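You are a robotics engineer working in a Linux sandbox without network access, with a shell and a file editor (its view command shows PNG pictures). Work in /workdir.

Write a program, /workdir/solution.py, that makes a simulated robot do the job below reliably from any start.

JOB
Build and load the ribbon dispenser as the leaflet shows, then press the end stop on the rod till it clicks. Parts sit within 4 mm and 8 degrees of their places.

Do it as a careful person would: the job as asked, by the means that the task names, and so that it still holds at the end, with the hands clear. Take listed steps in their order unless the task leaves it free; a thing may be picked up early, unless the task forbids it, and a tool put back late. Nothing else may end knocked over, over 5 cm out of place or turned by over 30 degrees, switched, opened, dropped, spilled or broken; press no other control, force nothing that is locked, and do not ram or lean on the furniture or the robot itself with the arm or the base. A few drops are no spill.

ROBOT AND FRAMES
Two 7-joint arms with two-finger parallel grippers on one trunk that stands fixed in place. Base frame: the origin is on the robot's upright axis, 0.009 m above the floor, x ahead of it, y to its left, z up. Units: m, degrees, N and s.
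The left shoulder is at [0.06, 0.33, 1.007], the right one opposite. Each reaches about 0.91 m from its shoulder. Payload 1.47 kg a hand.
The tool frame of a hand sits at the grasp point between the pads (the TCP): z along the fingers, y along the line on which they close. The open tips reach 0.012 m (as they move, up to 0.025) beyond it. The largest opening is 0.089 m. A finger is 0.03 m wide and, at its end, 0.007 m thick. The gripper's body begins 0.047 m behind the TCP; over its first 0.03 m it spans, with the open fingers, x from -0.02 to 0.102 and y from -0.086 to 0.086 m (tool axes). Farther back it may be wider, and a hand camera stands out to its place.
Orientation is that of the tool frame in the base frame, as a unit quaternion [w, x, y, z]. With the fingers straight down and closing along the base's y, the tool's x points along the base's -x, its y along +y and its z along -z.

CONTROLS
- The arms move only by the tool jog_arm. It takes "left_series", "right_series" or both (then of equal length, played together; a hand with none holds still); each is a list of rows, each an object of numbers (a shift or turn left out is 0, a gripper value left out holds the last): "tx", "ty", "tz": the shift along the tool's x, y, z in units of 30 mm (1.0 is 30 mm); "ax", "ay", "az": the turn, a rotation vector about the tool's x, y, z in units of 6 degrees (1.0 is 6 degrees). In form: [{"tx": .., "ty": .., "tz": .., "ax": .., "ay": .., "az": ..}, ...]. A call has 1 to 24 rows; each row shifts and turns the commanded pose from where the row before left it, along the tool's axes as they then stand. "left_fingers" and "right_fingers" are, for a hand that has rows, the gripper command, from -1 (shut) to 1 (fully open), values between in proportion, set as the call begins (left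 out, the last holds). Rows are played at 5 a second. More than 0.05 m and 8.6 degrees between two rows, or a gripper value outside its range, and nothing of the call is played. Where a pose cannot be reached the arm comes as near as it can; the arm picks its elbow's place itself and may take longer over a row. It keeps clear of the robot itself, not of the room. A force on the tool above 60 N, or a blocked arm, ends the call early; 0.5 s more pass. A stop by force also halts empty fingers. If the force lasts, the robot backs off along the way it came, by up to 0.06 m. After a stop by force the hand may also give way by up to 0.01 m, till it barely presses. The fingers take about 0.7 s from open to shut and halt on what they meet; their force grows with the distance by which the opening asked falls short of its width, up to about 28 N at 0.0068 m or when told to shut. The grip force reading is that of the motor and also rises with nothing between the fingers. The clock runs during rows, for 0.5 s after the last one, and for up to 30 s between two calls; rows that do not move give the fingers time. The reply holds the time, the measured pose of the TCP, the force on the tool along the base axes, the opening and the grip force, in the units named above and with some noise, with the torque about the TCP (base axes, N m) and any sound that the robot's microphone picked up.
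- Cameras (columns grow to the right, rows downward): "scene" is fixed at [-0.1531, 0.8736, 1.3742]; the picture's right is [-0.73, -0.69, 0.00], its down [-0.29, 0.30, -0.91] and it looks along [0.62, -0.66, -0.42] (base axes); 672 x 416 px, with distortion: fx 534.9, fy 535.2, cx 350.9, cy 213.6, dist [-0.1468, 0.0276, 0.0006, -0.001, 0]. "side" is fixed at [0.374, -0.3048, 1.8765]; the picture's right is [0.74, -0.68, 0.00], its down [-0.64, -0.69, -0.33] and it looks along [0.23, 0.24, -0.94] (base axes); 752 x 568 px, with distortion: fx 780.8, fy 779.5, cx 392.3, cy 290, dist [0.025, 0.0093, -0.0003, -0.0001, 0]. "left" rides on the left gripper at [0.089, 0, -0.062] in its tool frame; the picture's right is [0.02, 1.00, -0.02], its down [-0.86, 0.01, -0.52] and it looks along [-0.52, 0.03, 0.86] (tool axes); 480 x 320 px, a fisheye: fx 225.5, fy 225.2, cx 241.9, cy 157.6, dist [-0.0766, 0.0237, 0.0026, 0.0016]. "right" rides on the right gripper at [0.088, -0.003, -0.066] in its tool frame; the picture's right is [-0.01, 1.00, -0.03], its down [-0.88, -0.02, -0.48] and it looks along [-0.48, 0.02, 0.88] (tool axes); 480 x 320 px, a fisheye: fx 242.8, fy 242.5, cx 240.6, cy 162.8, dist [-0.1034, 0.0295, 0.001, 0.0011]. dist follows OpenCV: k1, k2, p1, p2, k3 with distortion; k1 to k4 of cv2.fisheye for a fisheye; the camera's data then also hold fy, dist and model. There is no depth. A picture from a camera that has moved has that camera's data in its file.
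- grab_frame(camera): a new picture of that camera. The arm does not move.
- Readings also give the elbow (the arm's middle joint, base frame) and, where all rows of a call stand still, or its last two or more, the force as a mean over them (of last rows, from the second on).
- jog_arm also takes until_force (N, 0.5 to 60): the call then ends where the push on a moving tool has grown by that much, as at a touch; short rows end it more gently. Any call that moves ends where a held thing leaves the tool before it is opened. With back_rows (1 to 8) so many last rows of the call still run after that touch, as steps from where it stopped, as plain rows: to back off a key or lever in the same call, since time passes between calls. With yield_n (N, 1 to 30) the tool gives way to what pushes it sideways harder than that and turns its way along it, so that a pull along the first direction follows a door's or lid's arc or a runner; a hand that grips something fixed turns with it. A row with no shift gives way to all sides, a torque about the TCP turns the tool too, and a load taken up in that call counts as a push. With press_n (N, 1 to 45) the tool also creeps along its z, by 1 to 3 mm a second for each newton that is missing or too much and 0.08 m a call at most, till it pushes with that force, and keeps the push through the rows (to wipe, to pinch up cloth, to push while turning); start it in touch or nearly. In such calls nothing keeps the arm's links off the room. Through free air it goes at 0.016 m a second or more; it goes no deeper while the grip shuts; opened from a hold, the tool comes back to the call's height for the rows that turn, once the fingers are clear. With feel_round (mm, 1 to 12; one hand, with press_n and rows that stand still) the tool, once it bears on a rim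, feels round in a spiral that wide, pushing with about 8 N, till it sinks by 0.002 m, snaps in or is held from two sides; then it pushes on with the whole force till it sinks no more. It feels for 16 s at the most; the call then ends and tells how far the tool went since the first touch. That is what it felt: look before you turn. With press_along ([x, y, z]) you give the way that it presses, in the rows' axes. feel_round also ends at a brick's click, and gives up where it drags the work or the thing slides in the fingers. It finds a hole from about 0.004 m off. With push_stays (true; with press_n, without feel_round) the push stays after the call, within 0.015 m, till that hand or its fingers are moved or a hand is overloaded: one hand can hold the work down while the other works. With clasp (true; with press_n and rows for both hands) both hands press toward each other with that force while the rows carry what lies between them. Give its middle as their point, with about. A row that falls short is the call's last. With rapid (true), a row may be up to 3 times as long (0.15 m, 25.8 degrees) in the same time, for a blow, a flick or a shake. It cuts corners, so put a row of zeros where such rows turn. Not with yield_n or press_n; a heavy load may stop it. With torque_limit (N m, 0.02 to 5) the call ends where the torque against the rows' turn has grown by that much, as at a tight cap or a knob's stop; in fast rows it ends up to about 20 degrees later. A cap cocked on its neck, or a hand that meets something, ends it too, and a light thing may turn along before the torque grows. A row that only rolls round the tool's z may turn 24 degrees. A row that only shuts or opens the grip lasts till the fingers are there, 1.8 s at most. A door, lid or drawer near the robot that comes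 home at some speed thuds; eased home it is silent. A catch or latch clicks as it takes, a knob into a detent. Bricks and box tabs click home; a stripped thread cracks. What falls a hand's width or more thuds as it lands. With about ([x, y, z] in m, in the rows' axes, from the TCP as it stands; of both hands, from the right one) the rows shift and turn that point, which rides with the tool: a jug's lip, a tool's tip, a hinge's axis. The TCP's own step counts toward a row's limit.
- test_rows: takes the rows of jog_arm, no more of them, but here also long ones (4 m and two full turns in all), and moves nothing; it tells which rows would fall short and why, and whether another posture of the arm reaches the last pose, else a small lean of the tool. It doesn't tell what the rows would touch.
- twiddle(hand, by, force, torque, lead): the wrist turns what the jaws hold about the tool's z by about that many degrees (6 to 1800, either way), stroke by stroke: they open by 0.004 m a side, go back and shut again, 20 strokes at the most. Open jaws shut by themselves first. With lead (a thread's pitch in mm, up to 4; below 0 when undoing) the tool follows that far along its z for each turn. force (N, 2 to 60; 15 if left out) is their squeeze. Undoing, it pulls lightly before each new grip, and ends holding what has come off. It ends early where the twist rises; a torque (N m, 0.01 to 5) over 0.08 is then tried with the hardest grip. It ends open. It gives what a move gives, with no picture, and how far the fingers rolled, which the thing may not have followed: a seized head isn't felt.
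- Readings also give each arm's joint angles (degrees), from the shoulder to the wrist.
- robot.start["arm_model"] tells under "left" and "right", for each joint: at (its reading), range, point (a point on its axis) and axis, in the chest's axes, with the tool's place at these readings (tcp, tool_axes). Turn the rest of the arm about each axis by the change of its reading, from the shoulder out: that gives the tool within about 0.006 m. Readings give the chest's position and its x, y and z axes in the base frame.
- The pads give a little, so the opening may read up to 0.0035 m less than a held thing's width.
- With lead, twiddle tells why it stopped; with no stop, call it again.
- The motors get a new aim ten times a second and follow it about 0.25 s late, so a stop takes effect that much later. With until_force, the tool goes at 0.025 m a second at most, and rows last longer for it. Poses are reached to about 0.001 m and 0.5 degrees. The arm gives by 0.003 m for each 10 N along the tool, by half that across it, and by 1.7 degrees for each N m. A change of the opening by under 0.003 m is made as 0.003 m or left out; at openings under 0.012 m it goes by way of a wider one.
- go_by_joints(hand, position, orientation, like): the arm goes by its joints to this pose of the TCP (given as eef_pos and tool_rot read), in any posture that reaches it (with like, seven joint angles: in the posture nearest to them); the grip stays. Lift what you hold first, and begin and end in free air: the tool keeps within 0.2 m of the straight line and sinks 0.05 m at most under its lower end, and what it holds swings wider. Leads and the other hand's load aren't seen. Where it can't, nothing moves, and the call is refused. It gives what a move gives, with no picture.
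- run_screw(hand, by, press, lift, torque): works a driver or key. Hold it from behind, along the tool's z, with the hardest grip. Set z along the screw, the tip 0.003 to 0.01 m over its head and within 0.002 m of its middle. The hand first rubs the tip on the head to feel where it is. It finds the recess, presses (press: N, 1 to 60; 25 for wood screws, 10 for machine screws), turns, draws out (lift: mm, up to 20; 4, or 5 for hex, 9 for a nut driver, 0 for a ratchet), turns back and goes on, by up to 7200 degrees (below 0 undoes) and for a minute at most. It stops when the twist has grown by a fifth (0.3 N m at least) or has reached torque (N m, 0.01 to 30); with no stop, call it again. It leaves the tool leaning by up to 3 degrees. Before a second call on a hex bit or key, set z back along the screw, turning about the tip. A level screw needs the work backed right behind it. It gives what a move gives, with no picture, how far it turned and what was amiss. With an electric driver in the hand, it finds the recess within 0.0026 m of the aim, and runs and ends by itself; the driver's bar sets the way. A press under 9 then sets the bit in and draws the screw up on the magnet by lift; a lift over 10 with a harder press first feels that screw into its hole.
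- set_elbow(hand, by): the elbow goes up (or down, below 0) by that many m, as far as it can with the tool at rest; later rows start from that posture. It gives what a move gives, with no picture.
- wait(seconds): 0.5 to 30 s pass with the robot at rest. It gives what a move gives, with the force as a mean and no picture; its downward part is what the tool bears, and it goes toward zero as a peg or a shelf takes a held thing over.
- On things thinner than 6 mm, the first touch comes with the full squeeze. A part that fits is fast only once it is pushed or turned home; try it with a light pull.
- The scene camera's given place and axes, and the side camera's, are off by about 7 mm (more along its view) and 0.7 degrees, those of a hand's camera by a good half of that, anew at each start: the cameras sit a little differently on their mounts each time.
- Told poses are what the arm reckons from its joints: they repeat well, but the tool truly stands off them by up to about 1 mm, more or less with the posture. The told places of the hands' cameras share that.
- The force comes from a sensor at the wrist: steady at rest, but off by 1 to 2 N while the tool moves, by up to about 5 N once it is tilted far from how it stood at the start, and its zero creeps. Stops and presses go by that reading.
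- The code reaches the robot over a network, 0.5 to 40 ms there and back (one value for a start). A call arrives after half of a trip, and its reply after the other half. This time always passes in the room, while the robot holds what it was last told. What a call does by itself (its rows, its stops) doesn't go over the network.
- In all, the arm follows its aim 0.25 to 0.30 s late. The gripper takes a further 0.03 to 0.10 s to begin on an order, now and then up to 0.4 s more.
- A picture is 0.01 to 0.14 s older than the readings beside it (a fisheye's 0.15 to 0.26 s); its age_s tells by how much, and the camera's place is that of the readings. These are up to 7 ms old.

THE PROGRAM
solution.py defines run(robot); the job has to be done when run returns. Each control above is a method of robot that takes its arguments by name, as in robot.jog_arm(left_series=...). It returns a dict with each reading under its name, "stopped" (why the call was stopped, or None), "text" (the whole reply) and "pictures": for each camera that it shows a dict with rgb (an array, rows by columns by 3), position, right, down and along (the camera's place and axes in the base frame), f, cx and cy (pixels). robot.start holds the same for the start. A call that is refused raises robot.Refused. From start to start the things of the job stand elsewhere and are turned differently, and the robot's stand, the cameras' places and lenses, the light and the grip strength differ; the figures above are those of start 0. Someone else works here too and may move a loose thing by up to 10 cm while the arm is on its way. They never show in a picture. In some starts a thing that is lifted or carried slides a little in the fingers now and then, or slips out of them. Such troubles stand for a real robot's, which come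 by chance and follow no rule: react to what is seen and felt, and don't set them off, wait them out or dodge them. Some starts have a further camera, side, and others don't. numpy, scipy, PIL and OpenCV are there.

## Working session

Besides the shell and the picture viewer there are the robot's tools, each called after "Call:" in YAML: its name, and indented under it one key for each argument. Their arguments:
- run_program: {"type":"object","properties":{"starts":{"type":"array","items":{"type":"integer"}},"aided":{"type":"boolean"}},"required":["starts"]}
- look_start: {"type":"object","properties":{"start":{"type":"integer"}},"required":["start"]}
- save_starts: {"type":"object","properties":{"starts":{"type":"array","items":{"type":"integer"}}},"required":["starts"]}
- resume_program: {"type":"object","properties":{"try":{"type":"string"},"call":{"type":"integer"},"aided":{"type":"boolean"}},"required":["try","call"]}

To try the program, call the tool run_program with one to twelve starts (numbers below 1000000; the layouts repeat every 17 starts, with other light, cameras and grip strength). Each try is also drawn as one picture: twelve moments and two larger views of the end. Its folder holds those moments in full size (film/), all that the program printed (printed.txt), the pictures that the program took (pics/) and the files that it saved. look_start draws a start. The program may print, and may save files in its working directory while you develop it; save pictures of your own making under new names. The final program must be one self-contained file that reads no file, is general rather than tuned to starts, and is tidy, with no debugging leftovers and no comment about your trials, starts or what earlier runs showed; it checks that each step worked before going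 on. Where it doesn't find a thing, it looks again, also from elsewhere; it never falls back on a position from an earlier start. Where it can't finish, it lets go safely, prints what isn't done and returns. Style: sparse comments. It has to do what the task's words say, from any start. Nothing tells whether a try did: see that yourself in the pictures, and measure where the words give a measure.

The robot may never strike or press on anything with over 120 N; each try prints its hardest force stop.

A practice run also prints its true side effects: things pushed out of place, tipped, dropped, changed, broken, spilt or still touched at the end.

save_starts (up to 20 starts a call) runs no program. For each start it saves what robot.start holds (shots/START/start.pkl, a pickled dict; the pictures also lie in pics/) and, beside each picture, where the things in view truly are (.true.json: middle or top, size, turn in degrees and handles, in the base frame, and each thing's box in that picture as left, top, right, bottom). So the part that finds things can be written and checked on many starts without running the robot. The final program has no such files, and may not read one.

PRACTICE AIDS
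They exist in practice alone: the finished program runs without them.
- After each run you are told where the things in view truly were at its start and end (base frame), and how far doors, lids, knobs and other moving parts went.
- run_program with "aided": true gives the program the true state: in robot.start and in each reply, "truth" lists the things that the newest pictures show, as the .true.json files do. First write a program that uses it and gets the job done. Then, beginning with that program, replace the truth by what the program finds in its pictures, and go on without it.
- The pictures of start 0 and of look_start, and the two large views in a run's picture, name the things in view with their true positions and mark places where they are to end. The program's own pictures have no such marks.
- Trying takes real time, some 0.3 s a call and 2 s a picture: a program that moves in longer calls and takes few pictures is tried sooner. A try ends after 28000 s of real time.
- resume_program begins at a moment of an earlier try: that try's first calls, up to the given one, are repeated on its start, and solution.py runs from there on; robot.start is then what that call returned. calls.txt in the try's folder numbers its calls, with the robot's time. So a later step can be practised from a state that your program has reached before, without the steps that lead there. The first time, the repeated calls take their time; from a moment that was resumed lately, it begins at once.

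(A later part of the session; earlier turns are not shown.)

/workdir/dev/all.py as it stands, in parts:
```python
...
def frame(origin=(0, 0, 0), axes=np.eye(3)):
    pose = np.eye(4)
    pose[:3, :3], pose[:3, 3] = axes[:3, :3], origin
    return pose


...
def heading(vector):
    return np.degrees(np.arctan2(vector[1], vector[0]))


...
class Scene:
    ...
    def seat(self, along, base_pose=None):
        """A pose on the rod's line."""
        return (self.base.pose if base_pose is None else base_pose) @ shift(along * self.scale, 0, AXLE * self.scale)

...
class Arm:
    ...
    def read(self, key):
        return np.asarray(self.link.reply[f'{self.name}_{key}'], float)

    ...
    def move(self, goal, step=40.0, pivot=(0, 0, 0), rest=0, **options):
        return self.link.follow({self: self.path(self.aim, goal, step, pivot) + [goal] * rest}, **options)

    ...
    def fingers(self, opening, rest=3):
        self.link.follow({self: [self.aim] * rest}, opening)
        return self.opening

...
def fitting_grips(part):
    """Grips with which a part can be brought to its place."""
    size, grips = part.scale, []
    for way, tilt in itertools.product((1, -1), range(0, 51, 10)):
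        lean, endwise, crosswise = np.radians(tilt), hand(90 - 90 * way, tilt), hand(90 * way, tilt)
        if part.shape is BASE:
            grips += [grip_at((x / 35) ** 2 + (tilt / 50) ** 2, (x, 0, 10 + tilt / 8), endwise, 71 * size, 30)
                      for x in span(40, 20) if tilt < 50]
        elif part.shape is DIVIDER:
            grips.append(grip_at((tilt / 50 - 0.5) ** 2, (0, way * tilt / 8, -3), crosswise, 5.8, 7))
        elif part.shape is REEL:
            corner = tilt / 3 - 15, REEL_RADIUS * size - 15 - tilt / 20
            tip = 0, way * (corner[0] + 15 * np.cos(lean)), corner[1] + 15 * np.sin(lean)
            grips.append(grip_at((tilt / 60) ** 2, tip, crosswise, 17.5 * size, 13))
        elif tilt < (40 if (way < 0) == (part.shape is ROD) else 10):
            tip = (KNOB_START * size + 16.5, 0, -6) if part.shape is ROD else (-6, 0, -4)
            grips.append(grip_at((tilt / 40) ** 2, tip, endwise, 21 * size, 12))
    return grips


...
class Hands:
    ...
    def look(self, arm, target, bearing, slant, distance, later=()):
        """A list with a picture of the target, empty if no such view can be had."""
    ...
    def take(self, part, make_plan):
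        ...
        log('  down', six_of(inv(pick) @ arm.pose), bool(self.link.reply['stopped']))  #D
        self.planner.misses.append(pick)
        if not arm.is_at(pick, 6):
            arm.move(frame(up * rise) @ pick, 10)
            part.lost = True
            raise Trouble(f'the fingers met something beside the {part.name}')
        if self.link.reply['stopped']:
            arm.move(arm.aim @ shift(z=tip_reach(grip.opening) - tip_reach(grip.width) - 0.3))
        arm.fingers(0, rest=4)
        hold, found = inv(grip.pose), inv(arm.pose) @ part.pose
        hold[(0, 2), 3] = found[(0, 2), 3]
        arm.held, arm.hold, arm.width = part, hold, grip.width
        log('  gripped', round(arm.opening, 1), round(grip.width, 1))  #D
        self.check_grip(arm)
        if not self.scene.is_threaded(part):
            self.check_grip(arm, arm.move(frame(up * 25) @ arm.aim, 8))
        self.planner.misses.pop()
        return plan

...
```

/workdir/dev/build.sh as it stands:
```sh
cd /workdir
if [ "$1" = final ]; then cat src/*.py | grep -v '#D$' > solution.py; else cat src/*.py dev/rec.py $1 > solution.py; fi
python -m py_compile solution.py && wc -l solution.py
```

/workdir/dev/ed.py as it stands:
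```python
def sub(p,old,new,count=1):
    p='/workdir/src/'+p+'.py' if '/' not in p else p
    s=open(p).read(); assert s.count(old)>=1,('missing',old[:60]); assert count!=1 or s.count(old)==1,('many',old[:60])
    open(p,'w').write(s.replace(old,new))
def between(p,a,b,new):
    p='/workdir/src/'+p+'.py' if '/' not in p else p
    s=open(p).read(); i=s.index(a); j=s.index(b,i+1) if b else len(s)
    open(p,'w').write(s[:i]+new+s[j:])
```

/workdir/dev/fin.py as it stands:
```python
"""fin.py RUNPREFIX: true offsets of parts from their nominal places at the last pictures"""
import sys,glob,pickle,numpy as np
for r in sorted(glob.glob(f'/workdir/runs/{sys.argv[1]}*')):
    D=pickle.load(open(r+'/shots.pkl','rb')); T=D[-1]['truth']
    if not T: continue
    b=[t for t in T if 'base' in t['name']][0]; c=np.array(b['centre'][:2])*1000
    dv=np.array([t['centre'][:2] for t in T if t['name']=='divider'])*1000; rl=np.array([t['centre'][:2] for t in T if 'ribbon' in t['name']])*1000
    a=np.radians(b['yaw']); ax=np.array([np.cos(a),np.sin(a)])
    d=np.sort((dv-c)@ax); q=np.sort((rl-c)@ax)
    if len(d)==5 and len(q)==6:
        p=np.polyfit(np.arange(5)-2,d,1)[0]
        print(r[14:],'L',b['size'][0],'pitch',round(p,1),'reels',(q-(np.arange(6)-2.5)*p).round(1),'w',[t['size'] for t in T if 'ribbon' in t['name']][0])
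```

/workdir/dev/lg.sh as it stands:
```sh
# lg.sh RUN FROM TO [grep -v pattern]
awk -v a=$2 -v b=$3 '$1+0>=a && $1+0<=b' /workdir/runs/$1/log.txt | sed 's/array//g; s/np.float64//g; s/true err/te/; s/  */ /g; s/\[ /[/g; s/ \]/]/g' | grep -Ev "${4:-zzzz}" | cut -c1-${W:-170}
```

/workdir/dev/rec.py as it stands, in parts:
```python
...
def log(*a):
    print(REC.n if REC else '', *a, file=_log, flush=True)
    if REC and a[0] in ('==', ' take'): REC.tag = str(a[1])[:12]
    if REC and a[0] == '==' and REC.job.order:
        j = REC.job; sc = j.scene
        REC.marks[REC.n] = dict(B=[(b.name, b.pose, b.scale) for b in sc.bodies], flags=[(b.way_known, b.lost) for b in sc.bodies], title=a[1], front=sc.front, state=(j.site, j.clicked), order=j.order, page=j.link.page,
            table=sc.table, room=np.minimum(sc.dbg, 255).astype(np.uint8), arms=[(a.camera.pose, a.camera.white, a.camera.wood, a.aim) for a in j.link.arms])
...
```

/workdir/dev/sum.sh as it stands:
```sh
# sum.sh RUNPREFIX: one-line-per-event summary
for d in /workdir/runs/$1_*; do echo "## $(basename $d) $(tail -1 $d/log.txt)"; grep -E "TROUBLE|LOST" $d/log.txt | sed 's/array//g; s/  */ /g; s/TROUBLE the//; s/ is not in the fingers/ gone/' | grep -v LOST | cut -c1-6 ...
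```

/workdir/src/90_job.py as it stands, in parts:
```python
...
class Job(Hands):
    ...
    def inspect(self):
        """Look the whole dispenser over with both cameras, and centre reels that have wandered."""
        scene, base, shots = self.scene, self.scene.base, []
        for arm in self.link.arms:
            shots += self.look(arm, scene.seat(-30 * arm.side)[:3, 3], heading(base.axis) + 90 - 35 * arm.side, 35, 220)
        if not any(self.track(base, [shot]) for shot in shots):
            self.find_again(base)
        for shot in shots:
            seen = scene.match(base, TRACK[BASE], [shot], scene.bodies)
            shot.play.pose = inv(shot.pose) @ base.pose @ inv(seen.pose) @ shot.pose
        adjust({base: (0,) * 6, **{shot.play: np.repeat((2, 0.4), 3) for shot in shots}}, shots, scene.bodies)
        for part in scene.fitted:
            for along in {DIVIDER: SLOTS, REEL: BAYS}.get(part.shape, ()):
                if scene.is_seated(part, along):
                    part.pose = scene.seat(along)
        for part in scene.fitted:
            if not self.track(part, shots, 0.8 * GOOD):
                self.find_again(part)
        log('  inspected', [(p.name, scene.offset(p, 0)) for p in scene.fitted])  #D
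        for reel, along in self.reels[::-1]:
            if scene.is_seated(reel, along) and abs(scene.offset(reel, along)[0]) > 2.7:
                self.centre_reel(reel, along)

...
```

```bash
cd /workdir; W=900 bash dev/sum.sh 030 2>&1 | grep -v '^$' | cut -c1-900; python dev/fin.py 030 | cut -c1-72; for s in 88 89 90 91; do echo -n "$s: "; grep -h "CENTRE" runs/030_start$s/log.txt | sed 's/\[ */[/g; s/  */ /g' | awk '{printf "%s %s %s %s z%s; ",$1,$3,$5,$7,$10}'; echo; done
```

```text
## 030_start88 782 END True robot 1072 real 1026 cpu 88
## 030_start89 832 END True robot 1178 real 1129 cpu 85
## 030_start90 1087 END True robot 1556 real 1393 cpu 171
721  stop gone ;788  stop gone ;869  stop gone ;
## 030_start91 799 END True robot 1099 real 1050 cpu 93
366  orange gone ;
030_start88 L 0.192 pitch 30.1 reels [ 0. -1. -1.  2.  2.  1.] w [0.05, 
030_start89 L 0.198 pitch 30.8 reels [-2.  -2.8 -2.6  1.6 -1.2  1. ] w [
030_start90 L 0.2 pitch 31.0 reels [-2.5 -0.5 -1.5  1.5  1.5  2.5] w [0.
030_start91 L 0.191 pitch 29.7 reels [-1.8 -0.5 -2.2  1.2  1.5  2.8] w [
88: 590 red -4.7 ] z-0.; 610 green -3.5 ] z-0.3; 630 purple 2.5 ] z0.6; 652 yellow 5. ] z0.1; 720 purple -3. ] z-0.1; 739 green 3. ] z-0.1; 
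89: 558 green 2.9 ] z0.2; 577 red 2.9 ] z0.1; 597 yellow 3.2 ] z0.1; 618 blue -1.9 ] z0.3; 638 purple -2.1 ] z-0.1; 657 yellow 5.5 ] z0.2; 676 green 5.7 ] z0.2; 786 blue 2.8 ] z0.; 
90: 597 blue 3.1 ] z-0.5; 618 yellow -3.7 ] z-0.1; 637 green -3.8 ] z-0.1; 640 green -3.8 ] z0.2; 642 green -3.8 ] z0.; 660 purple 5.9 ] z-0.2; 681 blue 1.6 ] z0.4; 764 green 3.2 ] z0.2; 828 green -3.6 ] z0.4; 
91: 617 red -2.8 ] z0.; 636 yellow -4.3 ] z-0.; 655 green 5.1 ] z-0.3; 676 blue 3.1 ] z-0.1; 787 green -2.8 ] z-0.3; 
```

```bash
cd /workdir && W=130 bash dev/lg.sh 030_start90 690 1010 'track (base|red|orange|yellow|green|blue|purple|divider|rod)|inspected|CENTRE|checking|down' | sed 's/  */ /g' | head -70; for r in runs/02[78]_start*; do grep -h -B3 "LOST stop" $r/log.txt | grep -E "gripped|LOST|!" | sed 's/  */ /g' | cut -c1-100 | tr '\n' '|'; grep -q "LOST stop" $r/log.txt && echo " $r"; done
```

```text
694 track stop 0.65 [0. 0.6 -0.2] te [-1. -1.3 -1.]
694 mark stop (-10.2, 0, 0) right 0.9555717706680298
694 take stop left 1.36 w 21 yaw -114 -90 tilt roll [11.4 0.9] [618.8 157.7 766.8]
700 track stop 0.34 [-2.4 2.3 -0.4] te [-2.5 3.2 -1.5]
716 review stop [(0.64, ([580.8, -161.8, 744.1]), -0.0), (0.4, ([573.6, -161.5, 757.7]), 0.2), (0.23, ([573.7, -165.5, 770.6]), 0.
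716 found 0.64 [580.8 -161.8 744.1] [-0.4 -0.9 -0.] [-0.7 0.4 -0.9]
721 gripped 30.4 21.1
721 LOST stop 30.4 [581. -161.8 744.1] []
721 TROUBLE the stop is not in the fingers 
725 == finding the stop
742 review stop [(0.61, ([581.1, -161.6, 744.]), -0.0), (0.36, ([574.4, -160.9, 758.1]), 0.0), (0.23, ([562.5, -144.2, 783.]), -1.
742 found 0.61 [581.1 -161.6 744.] [-0.4 -0.9 -0.] [-0.5 0.5 -1.]
772 == putting on the end stop
777 track stop 0.64 [0.4 0.9 -0.5] te [-0. 1.4 -1.6]
777 mark stop (10.2, 0, 0) right 0.9552888870239259
777 take stop left 2.54 w 21 yaw 66 90 tilt roll [-0.3 9.2] [618.6 157.7 767.]
784 track stop 0.48 [-0.4 -1.3 0.6] te [-0.5 0.1 -1.]
788 gripped 25.2 21.1
788 LOST stop 25.2 [580.9 -162. 744.] []
788 TROUBLE the stop is not in the fingers 
792 == finding the stop
808 review stop [(0.66, ([584.8, -163. , 744.4]), -0.0), (0.34, ([577.9, -161.6, 759.7]), 0.0), (0.23, ([575.4, -167.2, 774.2]), 0
808 found 0.66 [584.8 -163. 744.4] [-0.4 -0.9 -0.] [0.2 0.1 -0.6]
836 == putting on the end stop
841 track stop 0.62 [0. 0.9 -0.6] te [0.3 1. -1.2]
841 mark stop (10.2, 0, 0) right 0.9605724811553956
841 take stop left 2.93 w 21 yaw -113 -90 tilt roll [29.6 0.7] [618.8 157.4 767.3]
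848 track stop 0.4 [-2.5 0.2 0.1] te [-2.2 1.2 -1.1]
864 review stop [(0.64, ([584.8, -163. , 743.9]), -0.0), (0.35, ([577.6, -162.5, 758.1]), 0.1), (0.35, ([595.4, -29.2, 775.9]), -0
864 found 0.64 [584.8 -163. 743.9] [-0.3 -0.9 -0.] [0.2 0.1 -1.1]
869 gripped 30.7 21.1
869 LOST stop 30.700000000000003 [585. -163.1 743.9] []
869 TROUBLE the stop is not in the fingers 
873 == finding the stop
890 review stop [(0.61, ([584.2, -162.3, 743.8]), -0.0), (0.38, ([577.2, -161.5, 758.1]), 0.0), (0.23, ([566. , -144.8, 783.2]), -
890 found 0.61 [584.2 -162.3 743.8] [-0.3 -0.9 -0.] [-0.4 -0.1 -1.1]
899 == putting on the end stop
904 track stop 0.58 [0.7 1. -0.5] te [0.3 0.8 -1.6]
904 mark stop (10.2, 0, 0) right 0.9461262822151184
904 take stop right 1.54 w 22 yaw -23 0 tilt roll [-10.4 0.2] [520. -100. 737.8]
909 track stop 0.6 [-0.8 -1.4 0.8] te [-0.5 -0.6 -0.9]
913 gripped 23.2 22.1
924 track stop 0.51 [-4.7 -0.9 0.1] te [-0.7 0.3 -0.]
924 take stop left 0.61 w 21 yaw -91 -90 tilt roll [0.2 -0.] [619.9 157.6 766.9]
931 track stop 0.66 [1. 1.2 -0.9] te [0.3 1.4 -1.]
935 gripped 21.1 21.1
944 watch 0.49 in hand [-0.2 -0. -0.5 0. -2.6 -0.3] base [-0.7 1. 1.] part [0.4 2.6 -1.4]
954 slid [-3.8 0.2 -0.6] [619.7 44.] [-0.3 -0.6 -1.] [1.5 0.2 -0.4]
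961 track stop 0.36 [-0.6 0.1 -0.7] te [-0.2 3.7 1.1]
976 review stop [(0.57, ([619.9, 157.5, 765.]), -0.0), (0.42, ([615.5, 156.9, 778.1]), -0.8), (0.3, ([610.5, 158.1, 792.]), -0.3)]
986 swing refused left [463.7 230. 940.8]
1003 swing refused right [463.7 -230. 940.8]
595 gripped 26.9 21.0|595 LOST stop 26.9 [ 666.7 -175.3 731.8] []|640 gripped 26.9 21.0|640 LOST stop 26.9 [ 667.7 -173.9 732.6] []| runs/027_start67
517 gripped 29.5 20.5|517 LOST stop 29.5 [ 621.5 -258.1 735.8] []| runs/027_start69
586 gripped 29.2 20.2|586 LOST stop 29.2 [ 554.6 -161. 730.6] []| runs/028_start57
640 gripped 0.0 20.5|640 LOST stop 0.0 [591.2 -12.8 734.9] []| runs/028_start77
573 gripped 25.5 21.3|573 LOST stop 25.5 [ 588.2 -205.1 736.9] []| runs/028_start79
573 gripped 24.5 21.0|573 LOST stop 24.5 [ 566.2 -283.3 734.8] []| runs/028_start81
571 gripped 28.9 20.9|571 LOST stop 28.9 [ 541.7 -272.1 740. ] []| runs/028_start82
```

```bash
cd /workdir && cat > /tmp/e17.py <<'EOF'
exec(open('/workdir/dev/ed.py').read())
sub('80_hands',"""        arm.fingers(0, rest=4)
""","""        arm.fingers(0, rest=4)
        for _ in range(2):
            if arm.opening > grip.width + 3:  # the tips caught what the part lies in
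                log('  REGRIP', part.name, round(arm.opening, 1))  #D
                arm.fingers(grip.opening + 2)
                arm.move(frame(up * 1.5) @ arm.aim)
                arm.fingers(0, rest=4)
""")
sub('70_plan',"else (-6, 0, -4)","else (-6, 0, -3.5)")
sub('90_job',"""            shots += self.look(arm, scene.seat(-30 * arm.side)[:3, 3], heading(base.axis) + 90 - 35 * arm.side, 35, 220)
""","""            shots += self.look(arm, scene.seat(-30 * arm.side)[:3, 3], heading(base.axis) + 90 - 35 * arm.side, 35, 220)
""")
EOF
python /tmp/e17.py && bash dev/build.sh
```

```text
2236 solution.py
```

Call:
run_program:
  starts: [90,67,69,82,92,93,94,95,96,97]
  aided: true

```text
start 90: the program ran to its end; ended at 987 s after 675 calls; force stops 0; side effects: none; picture: runs/031_start90/film.png
truly, at the start (base frame, m): dispenser base middle [0.683, 0.142, 0.755], turned -16.0 degrees; yellow ribbon reel middle [0.681, 0.347, 0.759], turned -106.0 degrees; orange ribbon reel middle [0.768, 0.266, 0.759], turned -111.0 degrees; green ribbon reel middle [0.783, 0.317, 0.758], turned 56.0 degrees; purple ribbon reel middle [0.666, 0.296, 0.758], turned 72.0 degrees; red ribbon reel middle [0.697, 0.398, 0.759], turned 22.0 degrees; blue ribbon reel middle [0.799, 0.368, 0.759], turned -133.0 degrees; divider middle [0.711, -0.192, 0.753], turned 67.0 degrees; divider middle [0.68, -0.252, 0.753], turned 64.0 degrees; divider middle [0.676, -0.274, 0.753], turned 67.0 degrees; divider middle [0.649, -0.328, 0.753], turned 76.0 degrees; divider middle [0.62, -0.372, 0.753], turned 79.0 degrees; dispenser rod middle [0.605, -0.244, 0.748], turned -82.0 degrees; end stop middle [0.582, -0.161, 0.745], turned 157.0 degrees
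truly, at the end (base frame, m): dispenser base middle [0.621, 0.053, 0.755], turned -90.0 degrees; yellow ribbon reel middle [0.621, 0.131, 0.766], turned 180.0 degrees; orange ribbon reel middle [0.621, 0.101, 0.765], turned 180.0 degrees; green ribbon reel middle [0.621, 0.068, 0.765], turned 180.0 degrees; purple ribbon reel middle [0.621, 0.039, 0.765], turned 0.0 degrees; red ribbon reel middle [0.62, 0.006, 0.766], turned 0.0 degrees; blue ribbon reel middle [0.62, -0.026, 0.766], turned 180.0 degrees; divider middle [0.621, -0.01, 0.76], turned 90.0 degrees; divider middle [0.621, 0.083, 0.76], turned 90.0 degrees; divider middle [0.621, 0.115, 0.76], turned 90.0 degrees; divider middle [0.621, 0.022, 0.76], turned 90.0 degrees; divider middle [0.621, 0.053, 0.76], turned 90.0 degrees; dispenser rod middle [0.62, 0.047, 0.766], turned 0.0 degrees; end stop middle [0.621, 0.166, 0.766], turned 180.0 degrees; divider tray middle [0.619, -0.25, 0.737], turned -113.0 degrees; reel tray middle [0.732, 0.332, 0.738], turned -107.0 degrees

start 67: the program ran to its end; ended at 1066 s after 730 calls; force stops 0; side effects: none; picture: runs/031_start67/film.png
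truly, at the start (base frame, m): dispenser base middle [0.695, 0.057, 0.743], turned 179.0 degrees; blue ribbon reel middle [0.716, 0.239, 0.747], turned 9.0 degrees; orange ribbon reel middle [0.594, 0.327, 0.747], turned 11.0 degrees; purple ribbon reel middle [0.612, 0.216, 0.747], turned 37.0 degrees; yellow ribbon reel middle [0.699, 0.343, 0.747], turned -8.0 degrees; red ribbon reel middle [0.707, 0.291, 0.747], turned -5.0 degrees; green ribbon reel middle [0.603, 0.274, 0.746], turned 117.0 degrees; divider middle [0.809, -0.166, 0.741], turned 62.0 degrees; divider middle [0.773, -0.212, 0.741], turned 73.0 degrees; divider middle [0.77, -0.254, 0.741], turned 95.0 degrees; divider middle [0.765, -0.302, 0.741], turned 78.0 degrees; divider middle [0.739, -0.377, 0.741], turned 71.0 degrees; dispenser rod middle [0.701, -0.253, 0.735], turned -76.0 degrees; end stop middle [0.666, -0.174, 0.732], turned 166.0 degrees; reel tray middle [0.655, 0.283, 0.726], turned -81.0 degrees; divider tray middle [0.715, -0.257, 0.725], turned -105.0 degrees
truly, at the end (base frame, m): dispenser base middle [0.622, 0.018, 0.743], turned -88.0 degrees; blue ribbon reel middle [0.619, 0.097, 0.754], turned -178.0 degrees; orange ribbon reel middle [0.62, 0.063, 0.754], turned -178.0 degrees; purple ribbon reel middle [0.621, 0.035, 0.753], turned -178.0 degrees; yellow ribbon reel middle [0.622, 0.002, 0.754], turned -178.0 degrees; red ribbon reel middle [0.623, -0.028, 0.753], turned 2.0 degrees; green ribbon reel middle [0.624, -0.061, 0.753], turned 2.0 degrees; divider middle [0.623, -0.012, 0.747], turned 92.0 degrees; divider middle [0.624, -0.043, 0.747], turned 92.0 degrees; divider middle [0.622, 0.019, 0.747], turned 92.0 degrees; divider middle [0.621, 0.049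, 0.747], turned 92.0 degrees; divider middle [0.62, 0.08, 0.747], turned 92.0 degrees; dispenser rod middle [0.621, 0.013, 0.754], turned 2.0 degrees; end stop middle [0.617, 0.131, 0.754], turned 2.0 degrees; reel tray middle [0.655, 0.283, 0.726], turned -81.0 degrees; divider tray middle [0.72, -0.256, 0.725], turned -103.0 degrees

start 69: the program ran to its end; ended at 962 s after 676 calls; force stops 0; side effects: none; picture: runs/031_start69/film.png
truly, at the start (base frame, m): dispenser base middle [0.743, 0.033, 0.746], turned -39.0 degrees; yellow ribbon reel middle [0.64, 0.248, 0.75], turned 169.0 degrees; orange ribbon reel middle [0.761, 0.331, 0.749], turned -91.0 degrees; green ribbon reel middle [0.659, 0.35, 0.749], turned -168.0 degrees; purple ribbon reel middle [0.741, 0.229, 0.749], turned 170.0 degrees; red ribbon reel middle [0.751, 0.28, 0.75], turned 169.0 degrees; blue ribbon reel middle [0.649, 0.299, 0.75], turned 166.0 degrees; divider middle [0.734, -0.235, 0.744], turned 93.0 degrees; divider middle [0.746, -0.274, 0.744], turned 94.0 degrees; divider middle [0.74, -0.325, 0.744], turned 86.0 degrees; divider middle [0.764, -0.346, 0.744], turned 98.0 degrees; divider middle [0.771, -0.389, 0.744], turned 98.0 degrees; dispenser rod middle [0.684, -0.314, 0.739], turned -156.0 degrees; end stop middle [0.623, -0.256, 0.736], turned -172.0 degrees
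truly, at the end (base frame, m): dispenser base middle [0.642, -0.009, 0.746], turned -90.0 degrees; yellow ribbon reel middle [0.643, 0.067, 0.756], turned 0.0 degrees; orange ribbon reel middle [0.642, 0.037, 0.756], turned 0.0 degrees; green ribbon reel middle [0.642, 0.007, 0.756], turned 0.0 degrees; purple ribbon reel middle [0.642, -0.025, 0.757], turned 180.0 degrees; red ribbon reel middle [0.642, -0.055, 0.757], turned 0.0 degrees; blue ribbon reel middle [0.641, -0.085, 0.756], turned 0.0 degrees; divider middle [0.642, -0.069, 0.75], turned 90.0 degrees; divider middle [0.642, -0.038, 0.75], turned 90.0 degrees; divider middle [0.642, 0.022, 0.75], turned 90.0 degrees; divider middle [0.643, 0.052, 0.75], turned 90.0 degrees; divider middle [0.643, -0.009, 0.75], turned 90.0 degrees; dispenser rod middle [0.642, -0.015, 0.757], turned 0.0 degrees; end stop middle [0.643, 0.101, 0.757], turned 0.0 degrees; divider tray middle [0.698, -0.312, 0.729], turned -82.0 degrees; reel tray middle [0.699, 0.289, 0.729], turned -101.0 degrees

start 82: the program ran to its end; ended at 952 s after 677 calls; force stops 0; side effects: none; picture: runs/031_start82/film.png
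truly, at the start (base frame, m): dispenser base middle [0.687, -0.045, 0.75], turned -91.0 degrees; blue ribbon reel middle [0.672, 0.118, 0.754], turned 179.0 degrees; orange ribbon reel middle [0.682, 0.224, 0.753], turned -76.0 degrees; yellow ribbon reel middle [0.788, 0.213, 0.754], turned -83.0 degrees; purple ribbon reel middle [0.783, 0.161, 0.754], turned 179.0 degrees; red ribbon reel middle [0.778, 0.108, 0.753], turned -118.0 degrees; green ribbon reel middle [0.677, 0.171, 0.754], turned 179.0 degrees; divider middle [0.67, -0.247, 0.748], turned 91.0 degrees; divider middle [0.649, -0.28, 0.748], turned 105.0 degrees; divider middle [0.671, -0.319, 0.748], turned 77.0 degrees; divider middle [0.669, -0.395, 0.748], turned 88.0 degrees; divider middle [0.674, -0.424, 0.748], turned 91.0 degrees; dispenser rod middle [0.595, -0.338, 0.743], turned -11.0 degrees; end stop middle [0.54, -0.272, 0.74], turned -179.0 degrees; divider tray middle [0.61, -0.337, 0.732], turned -89.0 degrees; note card middle [0.455, 0.838, 0.762], turned -7.0 degrees
truly, at the end (base frame, m): dispenser base middle [0.623, -0.081, 0.75], turned -91.0 degrees; blue ribbon reel middle [0.624, -0.001, 0.761], turned -1.0 degrees; orange ribbon reel middle [0.623, -0.034, 0.76], turned -1.0 degrees; yellow ribbon reel middle [0.623, -0.065, 0.76], turned 179.0 degrees; purple ribbon reel middle [0.623, -0.096, 0.76], turned 179.0 degrees; red ribbon reel middle [0.622, -0.126, 0.76], turned 179.0 degrees; green ribbon reel middle [0.622, -0.156, 0.76], turned -1.0 degrees; divider middle [0.623, -0.142, 0.755], turned 89.0 degrees; divider middle [0.623, -0.111, 0.755], turned 89.0 degrees; divider middle [0.623, -0.081, 0.755], turned 89.0 degrees; divider middle [0.624, -0.05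, 0.755], turned 89.0 degrees; divider middle [0.624, -0.019, 0.755], turned 89.0 degrees; dispenser rod middle [0.622, -0.087, 0.761], turned 179.0 degrees; end stop middle [0.623, 0.032, 0.761], turned 179.0 degrees; divider tray middle [0.611, -0.337, 0.732], turned -89.0 degrees

start 92: the program ran to its end; ended at 1023 s after 679 calls; force stops 0; side effects: none; picture: runs/031_start92/film.png
truly, at the start (base frame, m): dispenser base middle [0.705, 0.093, 0.741], turned 9.0 degrees; blue ribbon reel middle [0.571, 0.263, 0.745], turned 11.0 degrees; orange ribbon reel middle [0.653, 0.394, 0.744], turned -175.0 degrees; purple ribbon reel middle [0.563, 0.367, 0.745], turned 4.0 degrees; yellow ribbon reel middle [0.567, 0.315, 0.744], turned 111.0 degrees; red ribbon reel middle [0.675, 0.271, 0.745], turned -49.0 degrees; green ribbon reel middle [0.671, 0.323, 0.745], turned 12.0 degrees; divider middle [0.715, -0.103, 0.738], turned 115.0 degrees; divider middle [0.741, -0.143, 0.738], turned 114.0 degrees; divider middle [0.744, -0.19, 0.738], turned 121.0 degrees; divider middle [0.76, -0.221, 0.738], turned 109.0 degrees; divider middle [0.801, -0.294, 0.738], turned 105.0 degrees; dispenser rod middle [0.696, -0.229, 0.733], turned -36.0 degrees; end stop middle [0.62, -0.192, 0.73], turned -155.0 degrees; reel tray middle [0.619, 0.319, 0.724], turned -85.0 degrees
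truly, at the end (base frame, m): dispenser base middle [0.622, 0.04, 0.741], turned -90.0 degrees; blue ribbon reel middle [0.622, 0.118, 0.751], turned 0.0 degrees; orange ribbon reel middle [0.622, 0.086, 0.751], turned 0.0 degrees; purple ribbon reel middle [0.622, 0.054, 0.751], turned 180.0 degrees; yellow ribbon reel middle [0.622, 0.025, 0.751], turned 180.0 degrees; red ribbon reel middle [0.622, -0.005, 0.751], turned 0.0 degrees; green ribbon reel middle [0.622, -0.036, 0.751], turned 0.0 degrees; divider middle [0.623, -0.021, 0.745], turned 90.0 degrees; divider middle [0.623, 0.009, 0.745], turned 90.0 degrees; divider middle [0.622, 0.04, 0.745], turned 90.0 degrees; divider middle [0.623, 0.07, 0.745], turned 90.0 degrees; divider middle [0.623, 0.1, 0.745], turned 90.0 degrees; dispenser rod middle [0.621, 0.034, 0.751], turned 180.0 degrees; end stop middle [0.622, 0.15, 0.751], turned 180.0 degrees; reel tray middle [0.619, 0.319, 0.724], turned -85.0 degrees; divider tray middle [0.709, -0.223, 0.723], turned -64.0 degrees

start 93: the program ran to its end; ended at 951 s after 660 calls; force stops 0; side effects: none; picture: runs/031_start93/film.png
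truly, at the start (base frame, m): dispenser base middle [0.672, -0.05, 0.742], turned 88.0 degrees; blue ribbon reel middle [0.634, 0.224, 0.745], turned 0.0 degrees; orange ribbon reel middle [0.736, 0.219, 0.745], turned -61.0 degrees; green ribbon reel middle [0.632, 0.173, 0.744], turned 76.0 degrees; yellow ribbon reel middle [0.733, 0.168, 0.746], turned -45.0 degrees; red ribbon reel middle [0.637, 0.275, 0.744], turned -73.0 degrees; purple ribbon reel middle [0.738, 0.27, 0.745], turned 1.0 degrees; divider middle [0.688, -0.264, 0.739], turned 85.0 degrees; divider middle [0.705, -0.292, 0.739], turned 85.0 degrees; divider middle [0.701, -0.347, 0.739], turned 85.0 degrees; divider middle [0.68, -0.391, 0.739], turned 71.0 degrees; divider middle [0.693, -0.419, 0.739], turned 85.0 degrees; dispenser rod middle [0.627, -0.328, 0.734], turned -65.0 degrees; end stop middle [0.582, -0.259, 0.731], turned 175.0 degrees; reel tray middle [0.685, 0.221, 0.725], turned -93.0 degrees
truly, at the end (base frame, m): dispenser base middle [0.643, -0.028, 0.742], turned -90.0 degrees; blue ribbon reel middle [0.642, 0.048, 0.752], turned 0.0 degrees; orange ribbon reel middle [0.643, 0.016, 0.751], turned -180.0 degrees; green ribbon reel middle [0.643, -0.013, 0.751], turned 0.0 degrees; yellow ribbon reel middle [0.643, -0.043, 0.752], turned 0.0 degrees; red ribbon reel middle [0.643, -0.07, 0.751], turned 0.0 degrees; purple ribbon reel middle [0.643, -0.103, 0.752], turned 0.0 degrees; divider middle [0.644, -0.087, 0.746], turned 90.0 degrees; divider middle [0.643, -0.058, 0.746], turned 90.0 degrees; divider middle [0.642, -0.028, 0.746], turned 90.0 degrees; divider middle [0.642, 0.002, 0.746], turned 91.0 degrees; divider middle [0.643, 0.031, 0.746], turned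 90.0 degrees; dispenser rod middle [0.642, -0.035, 0.752], turned -180.0 degrees; end stop middle [0.642, 0.079, 0.752], turned 0.0 degrees; divider tray middle [0.641, -0.328, 0.724], turned -95.0 degrees; reel tray middle [0.685, 0.221, 0.725], turned -93.0 degrees

start 94: the program ran to its end; ended at 1002 s after 689 calls; force stops 0; side effects: none; picture: runs/031_start94/film.png
truly, at the start (base frame, m): dispenser base middle [0.72, -0.142, 0.752], turned 143.0 degrees; red ribbon reel middle [0.768, 0.133, 0.756], turned 156.0 degrees; orange ribbon reel middle [0.791, 0.032, 0.755], turned -144.0 degrees; yellow ribbon reel middle [0.664, 0.122, 0.755], turned -40.0 degrees; green ribbon reel middle [0.69, 0.009, 0.756], turned 12.0 degrees; purple ribbon reel middle [0.679, 0.06, 0.756], turned 12.0 degrees; blue ribbon reel middle [0.78, 0.083, 0.756], turned 13.0 degrees; divider middle [0.695, -0.453, 0.75], turned 56.0 degrees; divider middle [0.674, -0.513, 0.75], turned 56.0 degrees; divider middle [0.65, -0.549, 0.75], turned 56.0 degrees; divider middle [0.63, -0.573, 0.75], turned 55.0 degrees; divider middle [0.606, -0.599, 0.75], turned 61.0 degrees; dispenser rod middle [0.587, -0.508, 0.745], turned 162.0 degrees; end stop middle [0.58, -0.425, 0.742], turned 148.0 degrees; divider tray middle [0.599, -0.515, 0.735], turned -124.0 degrees; note card middle [0.592, 0.752, 0.765], turned -9.0 degrees
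truly, at the end (base frame, m): dispenser base middle [0.617, -0.176, 0.752], turned -90.0 degrees; red ribbon reel middle [0.617, -0.1, 0.762], turned 180.0 degrees; orange ribbon reel middle [0.617, -0.131, 0.762], turned 180.0 degrees; yellow ribbon reel middle [0.617, -0.161, 0.763], turned 0.0 degrees; green ribbon reel middle [0.617, -0.192, 0.762], turned 180.0 degrees; purple ribbon reel middle [0.616, -0.222, 0.763], turned 180.0 degrees; blue ribbon reel middle [0.616, -0.252, 0.763], turned 180.0 degrees; divider middle [0.617, -0.237, 0.757], turned 90.0 degrees; divider middle [0.617, -0.206, 0.757], turned 90.0 degrees; divider middle [0.617, -0.176, 0.757], turned 90.0 degrees; divider middle [0.618, -0.146, 0.757], turned 90.0 degrees; divider middle [0.617, -0.116, 0.757], turned 90.0 degrees; dispenser rod middle [0.617, -0.182, 0.763], turned 180.0 degrees; end stop middle [0.618, -0.066, 0.763], turned 0.0 degrees; divider tray middle [0.599, -0.516, 0.735], turned -124.0 degrees

start 95: the program ran to its end; ended at 953 s after 660 calls; force stops 0; side effects: none; picture: runs/031_start95/film.png
truly, at the start (base frame, m): dispenser base middle [0.657, 0.296, 0.745], turned -174.0 degrees; yellow ribbon reel middle [0.527, 0.536, 0.749], turned 176.0 degrees; orange ribbon reel middle [0.621, 0.466, 0.749], turned 170.0 degrees; green ribbon reel middle [0.517, 0.461, 0.748], turned -12.0 degrees; purple ribbon reel middle [0.64, 0.569, 0.748], turned 146.0 degrees; red ribbon reel middle [0.63, 0.517, 0.749], turned 170.0 degrees; blue ribbon reel middle [0.536, 0.588, 0.749], turned 169.0 degrees; divider middle [0.725, 0.097, 0.742], turned 104.0 degrees; divider middle [0.751, 0.041, 0.742], turned 91.0 degrees;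 divider middle [0.76, 0.017, 0.742], turned 89.0 degrees; divider middle [0.758, -0.028, 0.742], turned 99.0 degrees; divider middle [0.743, -0.109, 0.742], turned 76.0 degrees; dispenser rod middle [0.676, -0.005, 0.737], turned -59.0 degrees; end stop middle [0.622, 0.06, 0.734], turned -178.0 degrees; reel tray middle [0.579, 0.527, 0.728], turned -100.0 degrees
truly, at the end (base frame, m): dispenser base middle [0.619, 0.261, 0.745], turned -104.0 degrees; yellow ribbon reel middle [0.637, 0.337, 0.755], turned 166.0 degrees; orange ribbon reel middle [0.63, 0.306, 0.755], turned -14.0 degrees; green ribbon reel middle [0.623, 0.277, 0.755], turned -14.0 degrees; purple ribbon reel middle [0.615, 0.246, 0.755], turned -14.0 degrees; red ribbon reel middle [0.608, 0.216, 0.755], turned 166.0 degrees; blue ribbon reel middle [0.6, 0.187, 0.755], turned 166.0 degrees; divider middle [0.604, 0.201, 0.749], turned 76.0 degrees; divider middle [0.611, 0.231, 0.749], turned 76.0 degrees; divider middle [0.619, 0.261, 0.749], turned 76.0 degrees; divider middle [0.625, 0.291, 0.749], turned 76.0 degrees; divider middle [0.633, 0.321, 0.749], turned 76.0 degrees; dispenser rod middle [0.617, 0.254, 0.755], turned 166.0 degrees; end stop middle [0.646, 0.368, 0.755], turned 166.0 degrees; reel tray middle [0.579, 0.527, 0.728], turned -100.0 degrees

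start 96: the program ran to its end; ended at 938 s after 665 calls; force stops 0; side effects: none; picture: runs/031_start96/film.png
truly, at the start (base frame, m): dispenser base middle [0.713, -0.028, 0.748], turned -5.0 degrees; green ribbon reel middle [0.777, 0.24, 0.752], turned 41.0 degrees; orange ribbon reel middle [0.657, 0.231, 0.752], turned -93.0 degrees; blue ribbon reel middle [0.756, 0.19, 0.752], turned -93.0 degrees; purple ribbon reel middle [0.736, 0.14, 0.751], turned -117.0 degrees; red ribbon reel middle [0.636, 0.181, 0.752], turned 87.0 degrees; yellow ribbon reel middle [0.677, 0.281, 0.752], turned 44.0 degrees; divider middle [0.723, -0.225, 0.746], turned 69.0 degrees; divider middle [0.697, -0.282, 0.746], turned 65.0 degrees; divider middle [0.678, -0.342, 0.746], turned 68.0 degrees; divider middle [0.659, -0.363, 0.746], turned 65.0 degrees; divider middle [0.612, -0.413, 0.746], turned 52.0 degrees; dispenser rod middle [0.607, -0.289, 0.74], turned -86.0 degrees; end stop middle [0.588, -0.204, 0.737], turned 153.0 degrees; note card middle [0.466, 0.887, 0.76], turned -5.0 degrees; powdered card middle [0.579, 0.863, 0.76], turned -14.0 degrees
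truly, at the end (base frame, m): dispenser base middle [0.643, -0.024, 0.748], turned -89.0 degrees; green ribbon reel middle [0.642, 0.054, 0.758], turned -179.0 degrees; orange ribbon reel middle [0.642, 0.023, 0.759], turned -179.0 degrees; blue ribbon reel middle [0.642, -0.008, 0.758], turned -179.0 degrees; purple ribbon reel middle [0.643, -0.04, 0.758], turned 1.0 degrees; red ribbon reel middle [0.643, -0.071, 0.758], turned 1.0 degrees; yellow ribbon reel middle [0.643, -0.103, 0.758], turned 1.0 degrees; divider middle [0.643, -0.087, 0.752], turned 90.0 degrees; divider middle [0.643, -0.055, 0.752], turned 91.0 degrees; divider middle [0.642, -0.024, 0.752], turned 90.0 degrees; divider middle [0.642, 0.007, 0.752], turned 91.0 degrees; divider middle [0.642, 0.038, 0.752], turned 91.0 degrees; dispenser rod middle [0.642, -0.03, 0.759], turned 1.0 degrees; end stop middle [0.641, 0.09, 0.759], turned 1.0 degrees; divider tray middle [0.62, -0.297, 0.73], turned -117.0 degrees; reel tray middle [0.706, 0.211, 0.73], turned -112.0 degrees

start 97: the program ran to its end; ended at 1106 s after 756 calls; force stops 0; side effects: none; picture: runs/031_start97/film.png
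truly, at the start (base frame, m): dispenser base middle [0.665, -0.235, 0.739], turned -167.0 degrees; red ribbon reel middle [0.686, 0.161, 0.741], turned -112.0 degrees; orange ribbon reel middle [0.782, 0.126, 0.742], turned 147.0 degrees; blue ribbon reel middle [0.65, 0.065, 0.741], turned -98.0 degrees; green ribbon reel middle [0.765, 0.077, 0.742], turned 160.0 degrees; yellow ribbon reel middle [0.747, 0.029, 0.741], turned 62.0 degrees; purple ribbon reel middle [0.668, 0.113, 0.743], turned -175.0 degrees; divider middle [0.637, -0.4, 0.736], turned 124.0 degrees; divider middle [0.667, -0.468, 0.736], turned 104.0 degrees; divider middle [0.676, -0.516, 0.736], turned 111.0 degrees; divider middle [0.678, -0.552, 0.736], turned 94.0 degrees; divider middle [0.699, -0.578, 0.736], turned 107.0 degrees; dispenser rod middle [0.602, -0.518, 0.731], turned 5.0 degrees; end stop middle [0.533, -0.471, 0.728], turned -162.0 degrees; divider tray middle [0.615, -0.514, 0.721], turned -73.0 degrees; reel tray middle [0.716, 0.095, 0.722], turned -110.0 degrees
truly, at the end (base frame, m): dispenser base middle [0.62, -0.127, 0.739], turned -89.0 degrees; red ribbon reel middle [0.619, -0.05, 0.748], turned 1.0 degrees; orange ribbon reel middle [0.619, -0.082, 0.748], turned -179.0 degrees; blue ribbon reel middle [0.62, -0.11, 0.749], turned 1.0 degrees; green ribbon reel middle [0.62, -0.141, 0.749], turned -179.0 degrees; yellow ribbon reel middle [0.62, -0.17, 0.748], turned -179.0 degrees; purple ribbon reel middle [0.621, -0.202, 0.749], turned 1.0 degrees; divider middle [0.621, -0.186, 0.743], turned 91.0 degrees; divider middle [0.621, -0.156, 0.743], turned 91.0 degrees; divider middle [0.62, -0.127, 0.743], turned 91.0 degrees; divider middle [0.619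, -0.097, 0.743], turned 91.0 degrees; divider middle [0.619, -0.067, 0.743], turned 91.0 degrees; dispenser rod middle [0.62, -0.132, 0.749], turned 1.0 degrees; end stop middle [0.618, -0.017, 0.749], turned -179.0 degrees; divider tray middle [0.616, -0.514, 0.721], turned -73.0 degrees; powdered card middle [0.569, 0.758, 0.752], turned -11.0 degrees
```

```bash
cd /workdir; bash dev/sum.sh 031 2>&1 | grep -v '^$' | cut -c1-200; python dev/fin.py 031 | cut -c1-66; grep -A1 REGRIP runs/031_start*/log.txt | cut -c6-70; bash dev/build.sh final; python dev/unused.py; awk 'length>120{print FNR": "length}' solution.py; grep -c "log(\|truth\|traceback\|open(" solution.py; grep -n '#' solution.py | cut -c1-130; cp -r src /tmp/src_031; cp solution.py /tmp/final_v2.py
```

```text
## 031_start67 728 END True robot 1066 real 1228 cpu 118
591  stop gone ;
## 031_start69 674 END True robot 962 real 1159 cpu 87
## 031_start82 675 END True robot 952 real 1086 cpu 68
## 031_start90 673 END True robot 987 real 1136 cpu 81
## 031_start92 677 END True robot 1023 real 1231 cpu 147
## 031_start93 658 END True robot 951 real 1139 cpu 91
## 031_start94 687 END True robot 1002 real 1247 cpu 86
## 031_start95 658 END True robot 953 real 1113 cpu 65
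## 031_start96 663 END True robot 938 real 1084 cpu 66
## 031_start97 754 END True robot 1106 real 1315 cpu 128
031_start67 L 0.198 pitch 30.7 reels [-2.3  1.  -1.7  0.6 -0.1  2.
031_start69 L 0.194 pitch 30.2 reels [-0.5 -0.7 -0.9  0.9  0.7  0.
031_start82 L 0.198 pitch 30.7 reels [-3.3 -0.9 -0.6 -0.4 -1.  -1.
031_start90 L 0.2 pitch 31.1 reels [-0.2 -1.3  0.6 -1.6  0.3  1.2]
031_start92 L 0.195 pitch 30.3 reels [-2.2 -0.6  1.1 -0.1 -0.4  0.
031_start93 L 0.191 pitch 29.6 reels [-2.   0.4 -0.2  0.2 -2.4  1.
031_start94 L 0.194 pitch 30.2 reels [-0.5  0.3  0.1  0.9  0.7  0.
031_start95 L 0.197 pitch 30.9 reels [-1.  -0.  -1.1  0.1  0.  -0.
031_start96 L 0.201 pitch 31.2 reels [-0.  -0.2 -0.4  0.4  0.2  1.
031_start97 L 0.193 pitch 29.7 reels [-2.7 -0.5 -2.1 -0.9 -1.6  0.
031_start67/log.txt:585   REGRIP stop 26.5
031_start67/log.txt:588   REGRIP stop 26.5
031_start67/log.txt-591   gripped 25.2 21.0

031_start82/log.txt:594   REGRIP stop 30.8
031_start82/log.txt:597   REGRIP stop 30.4
031_start82/log.txt-600   gripped 21.1 20.9

031_start96/log.txt:582   REGRIP stop 26.0
031_start96/log.txt-585   gripped 20.9 21.3
2143 solution.py
unused globals ['run']
0
27:# ---------------------------------------------------------------- geometry
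83:# ---------------------------------------------------------------- shapes
84:# Each part's x axis runs along the rod toward the knob. Sizes are nominal and get scaled.
307:# ---------------------------------------------------------------- cameras
480:# ---------------------------------------------------------------- fitting shapes to pictures
704:# ---------------------------------------------------------------- the scene
931:    # The reels in the view from above, in the finished view and in the two loading steps.
972:# ---------------------------------------------------------------- arms
1185:# ---------------------------------------------------------------- choosing grips and places
1221:# Ways to pinch a part: the hand's axes, the width, where the pads can bear and how much of that they need.
1403:# ---------------------------------------------------------------- looking and handling
1572:            if arm.opening > grip.width + 3:  # the tips caught what the part lies in
1713:# ---------------------------------------------------------------- the job
1908:                arm.fingers(0)  # centres the reel once it has sunk into its cradle
```

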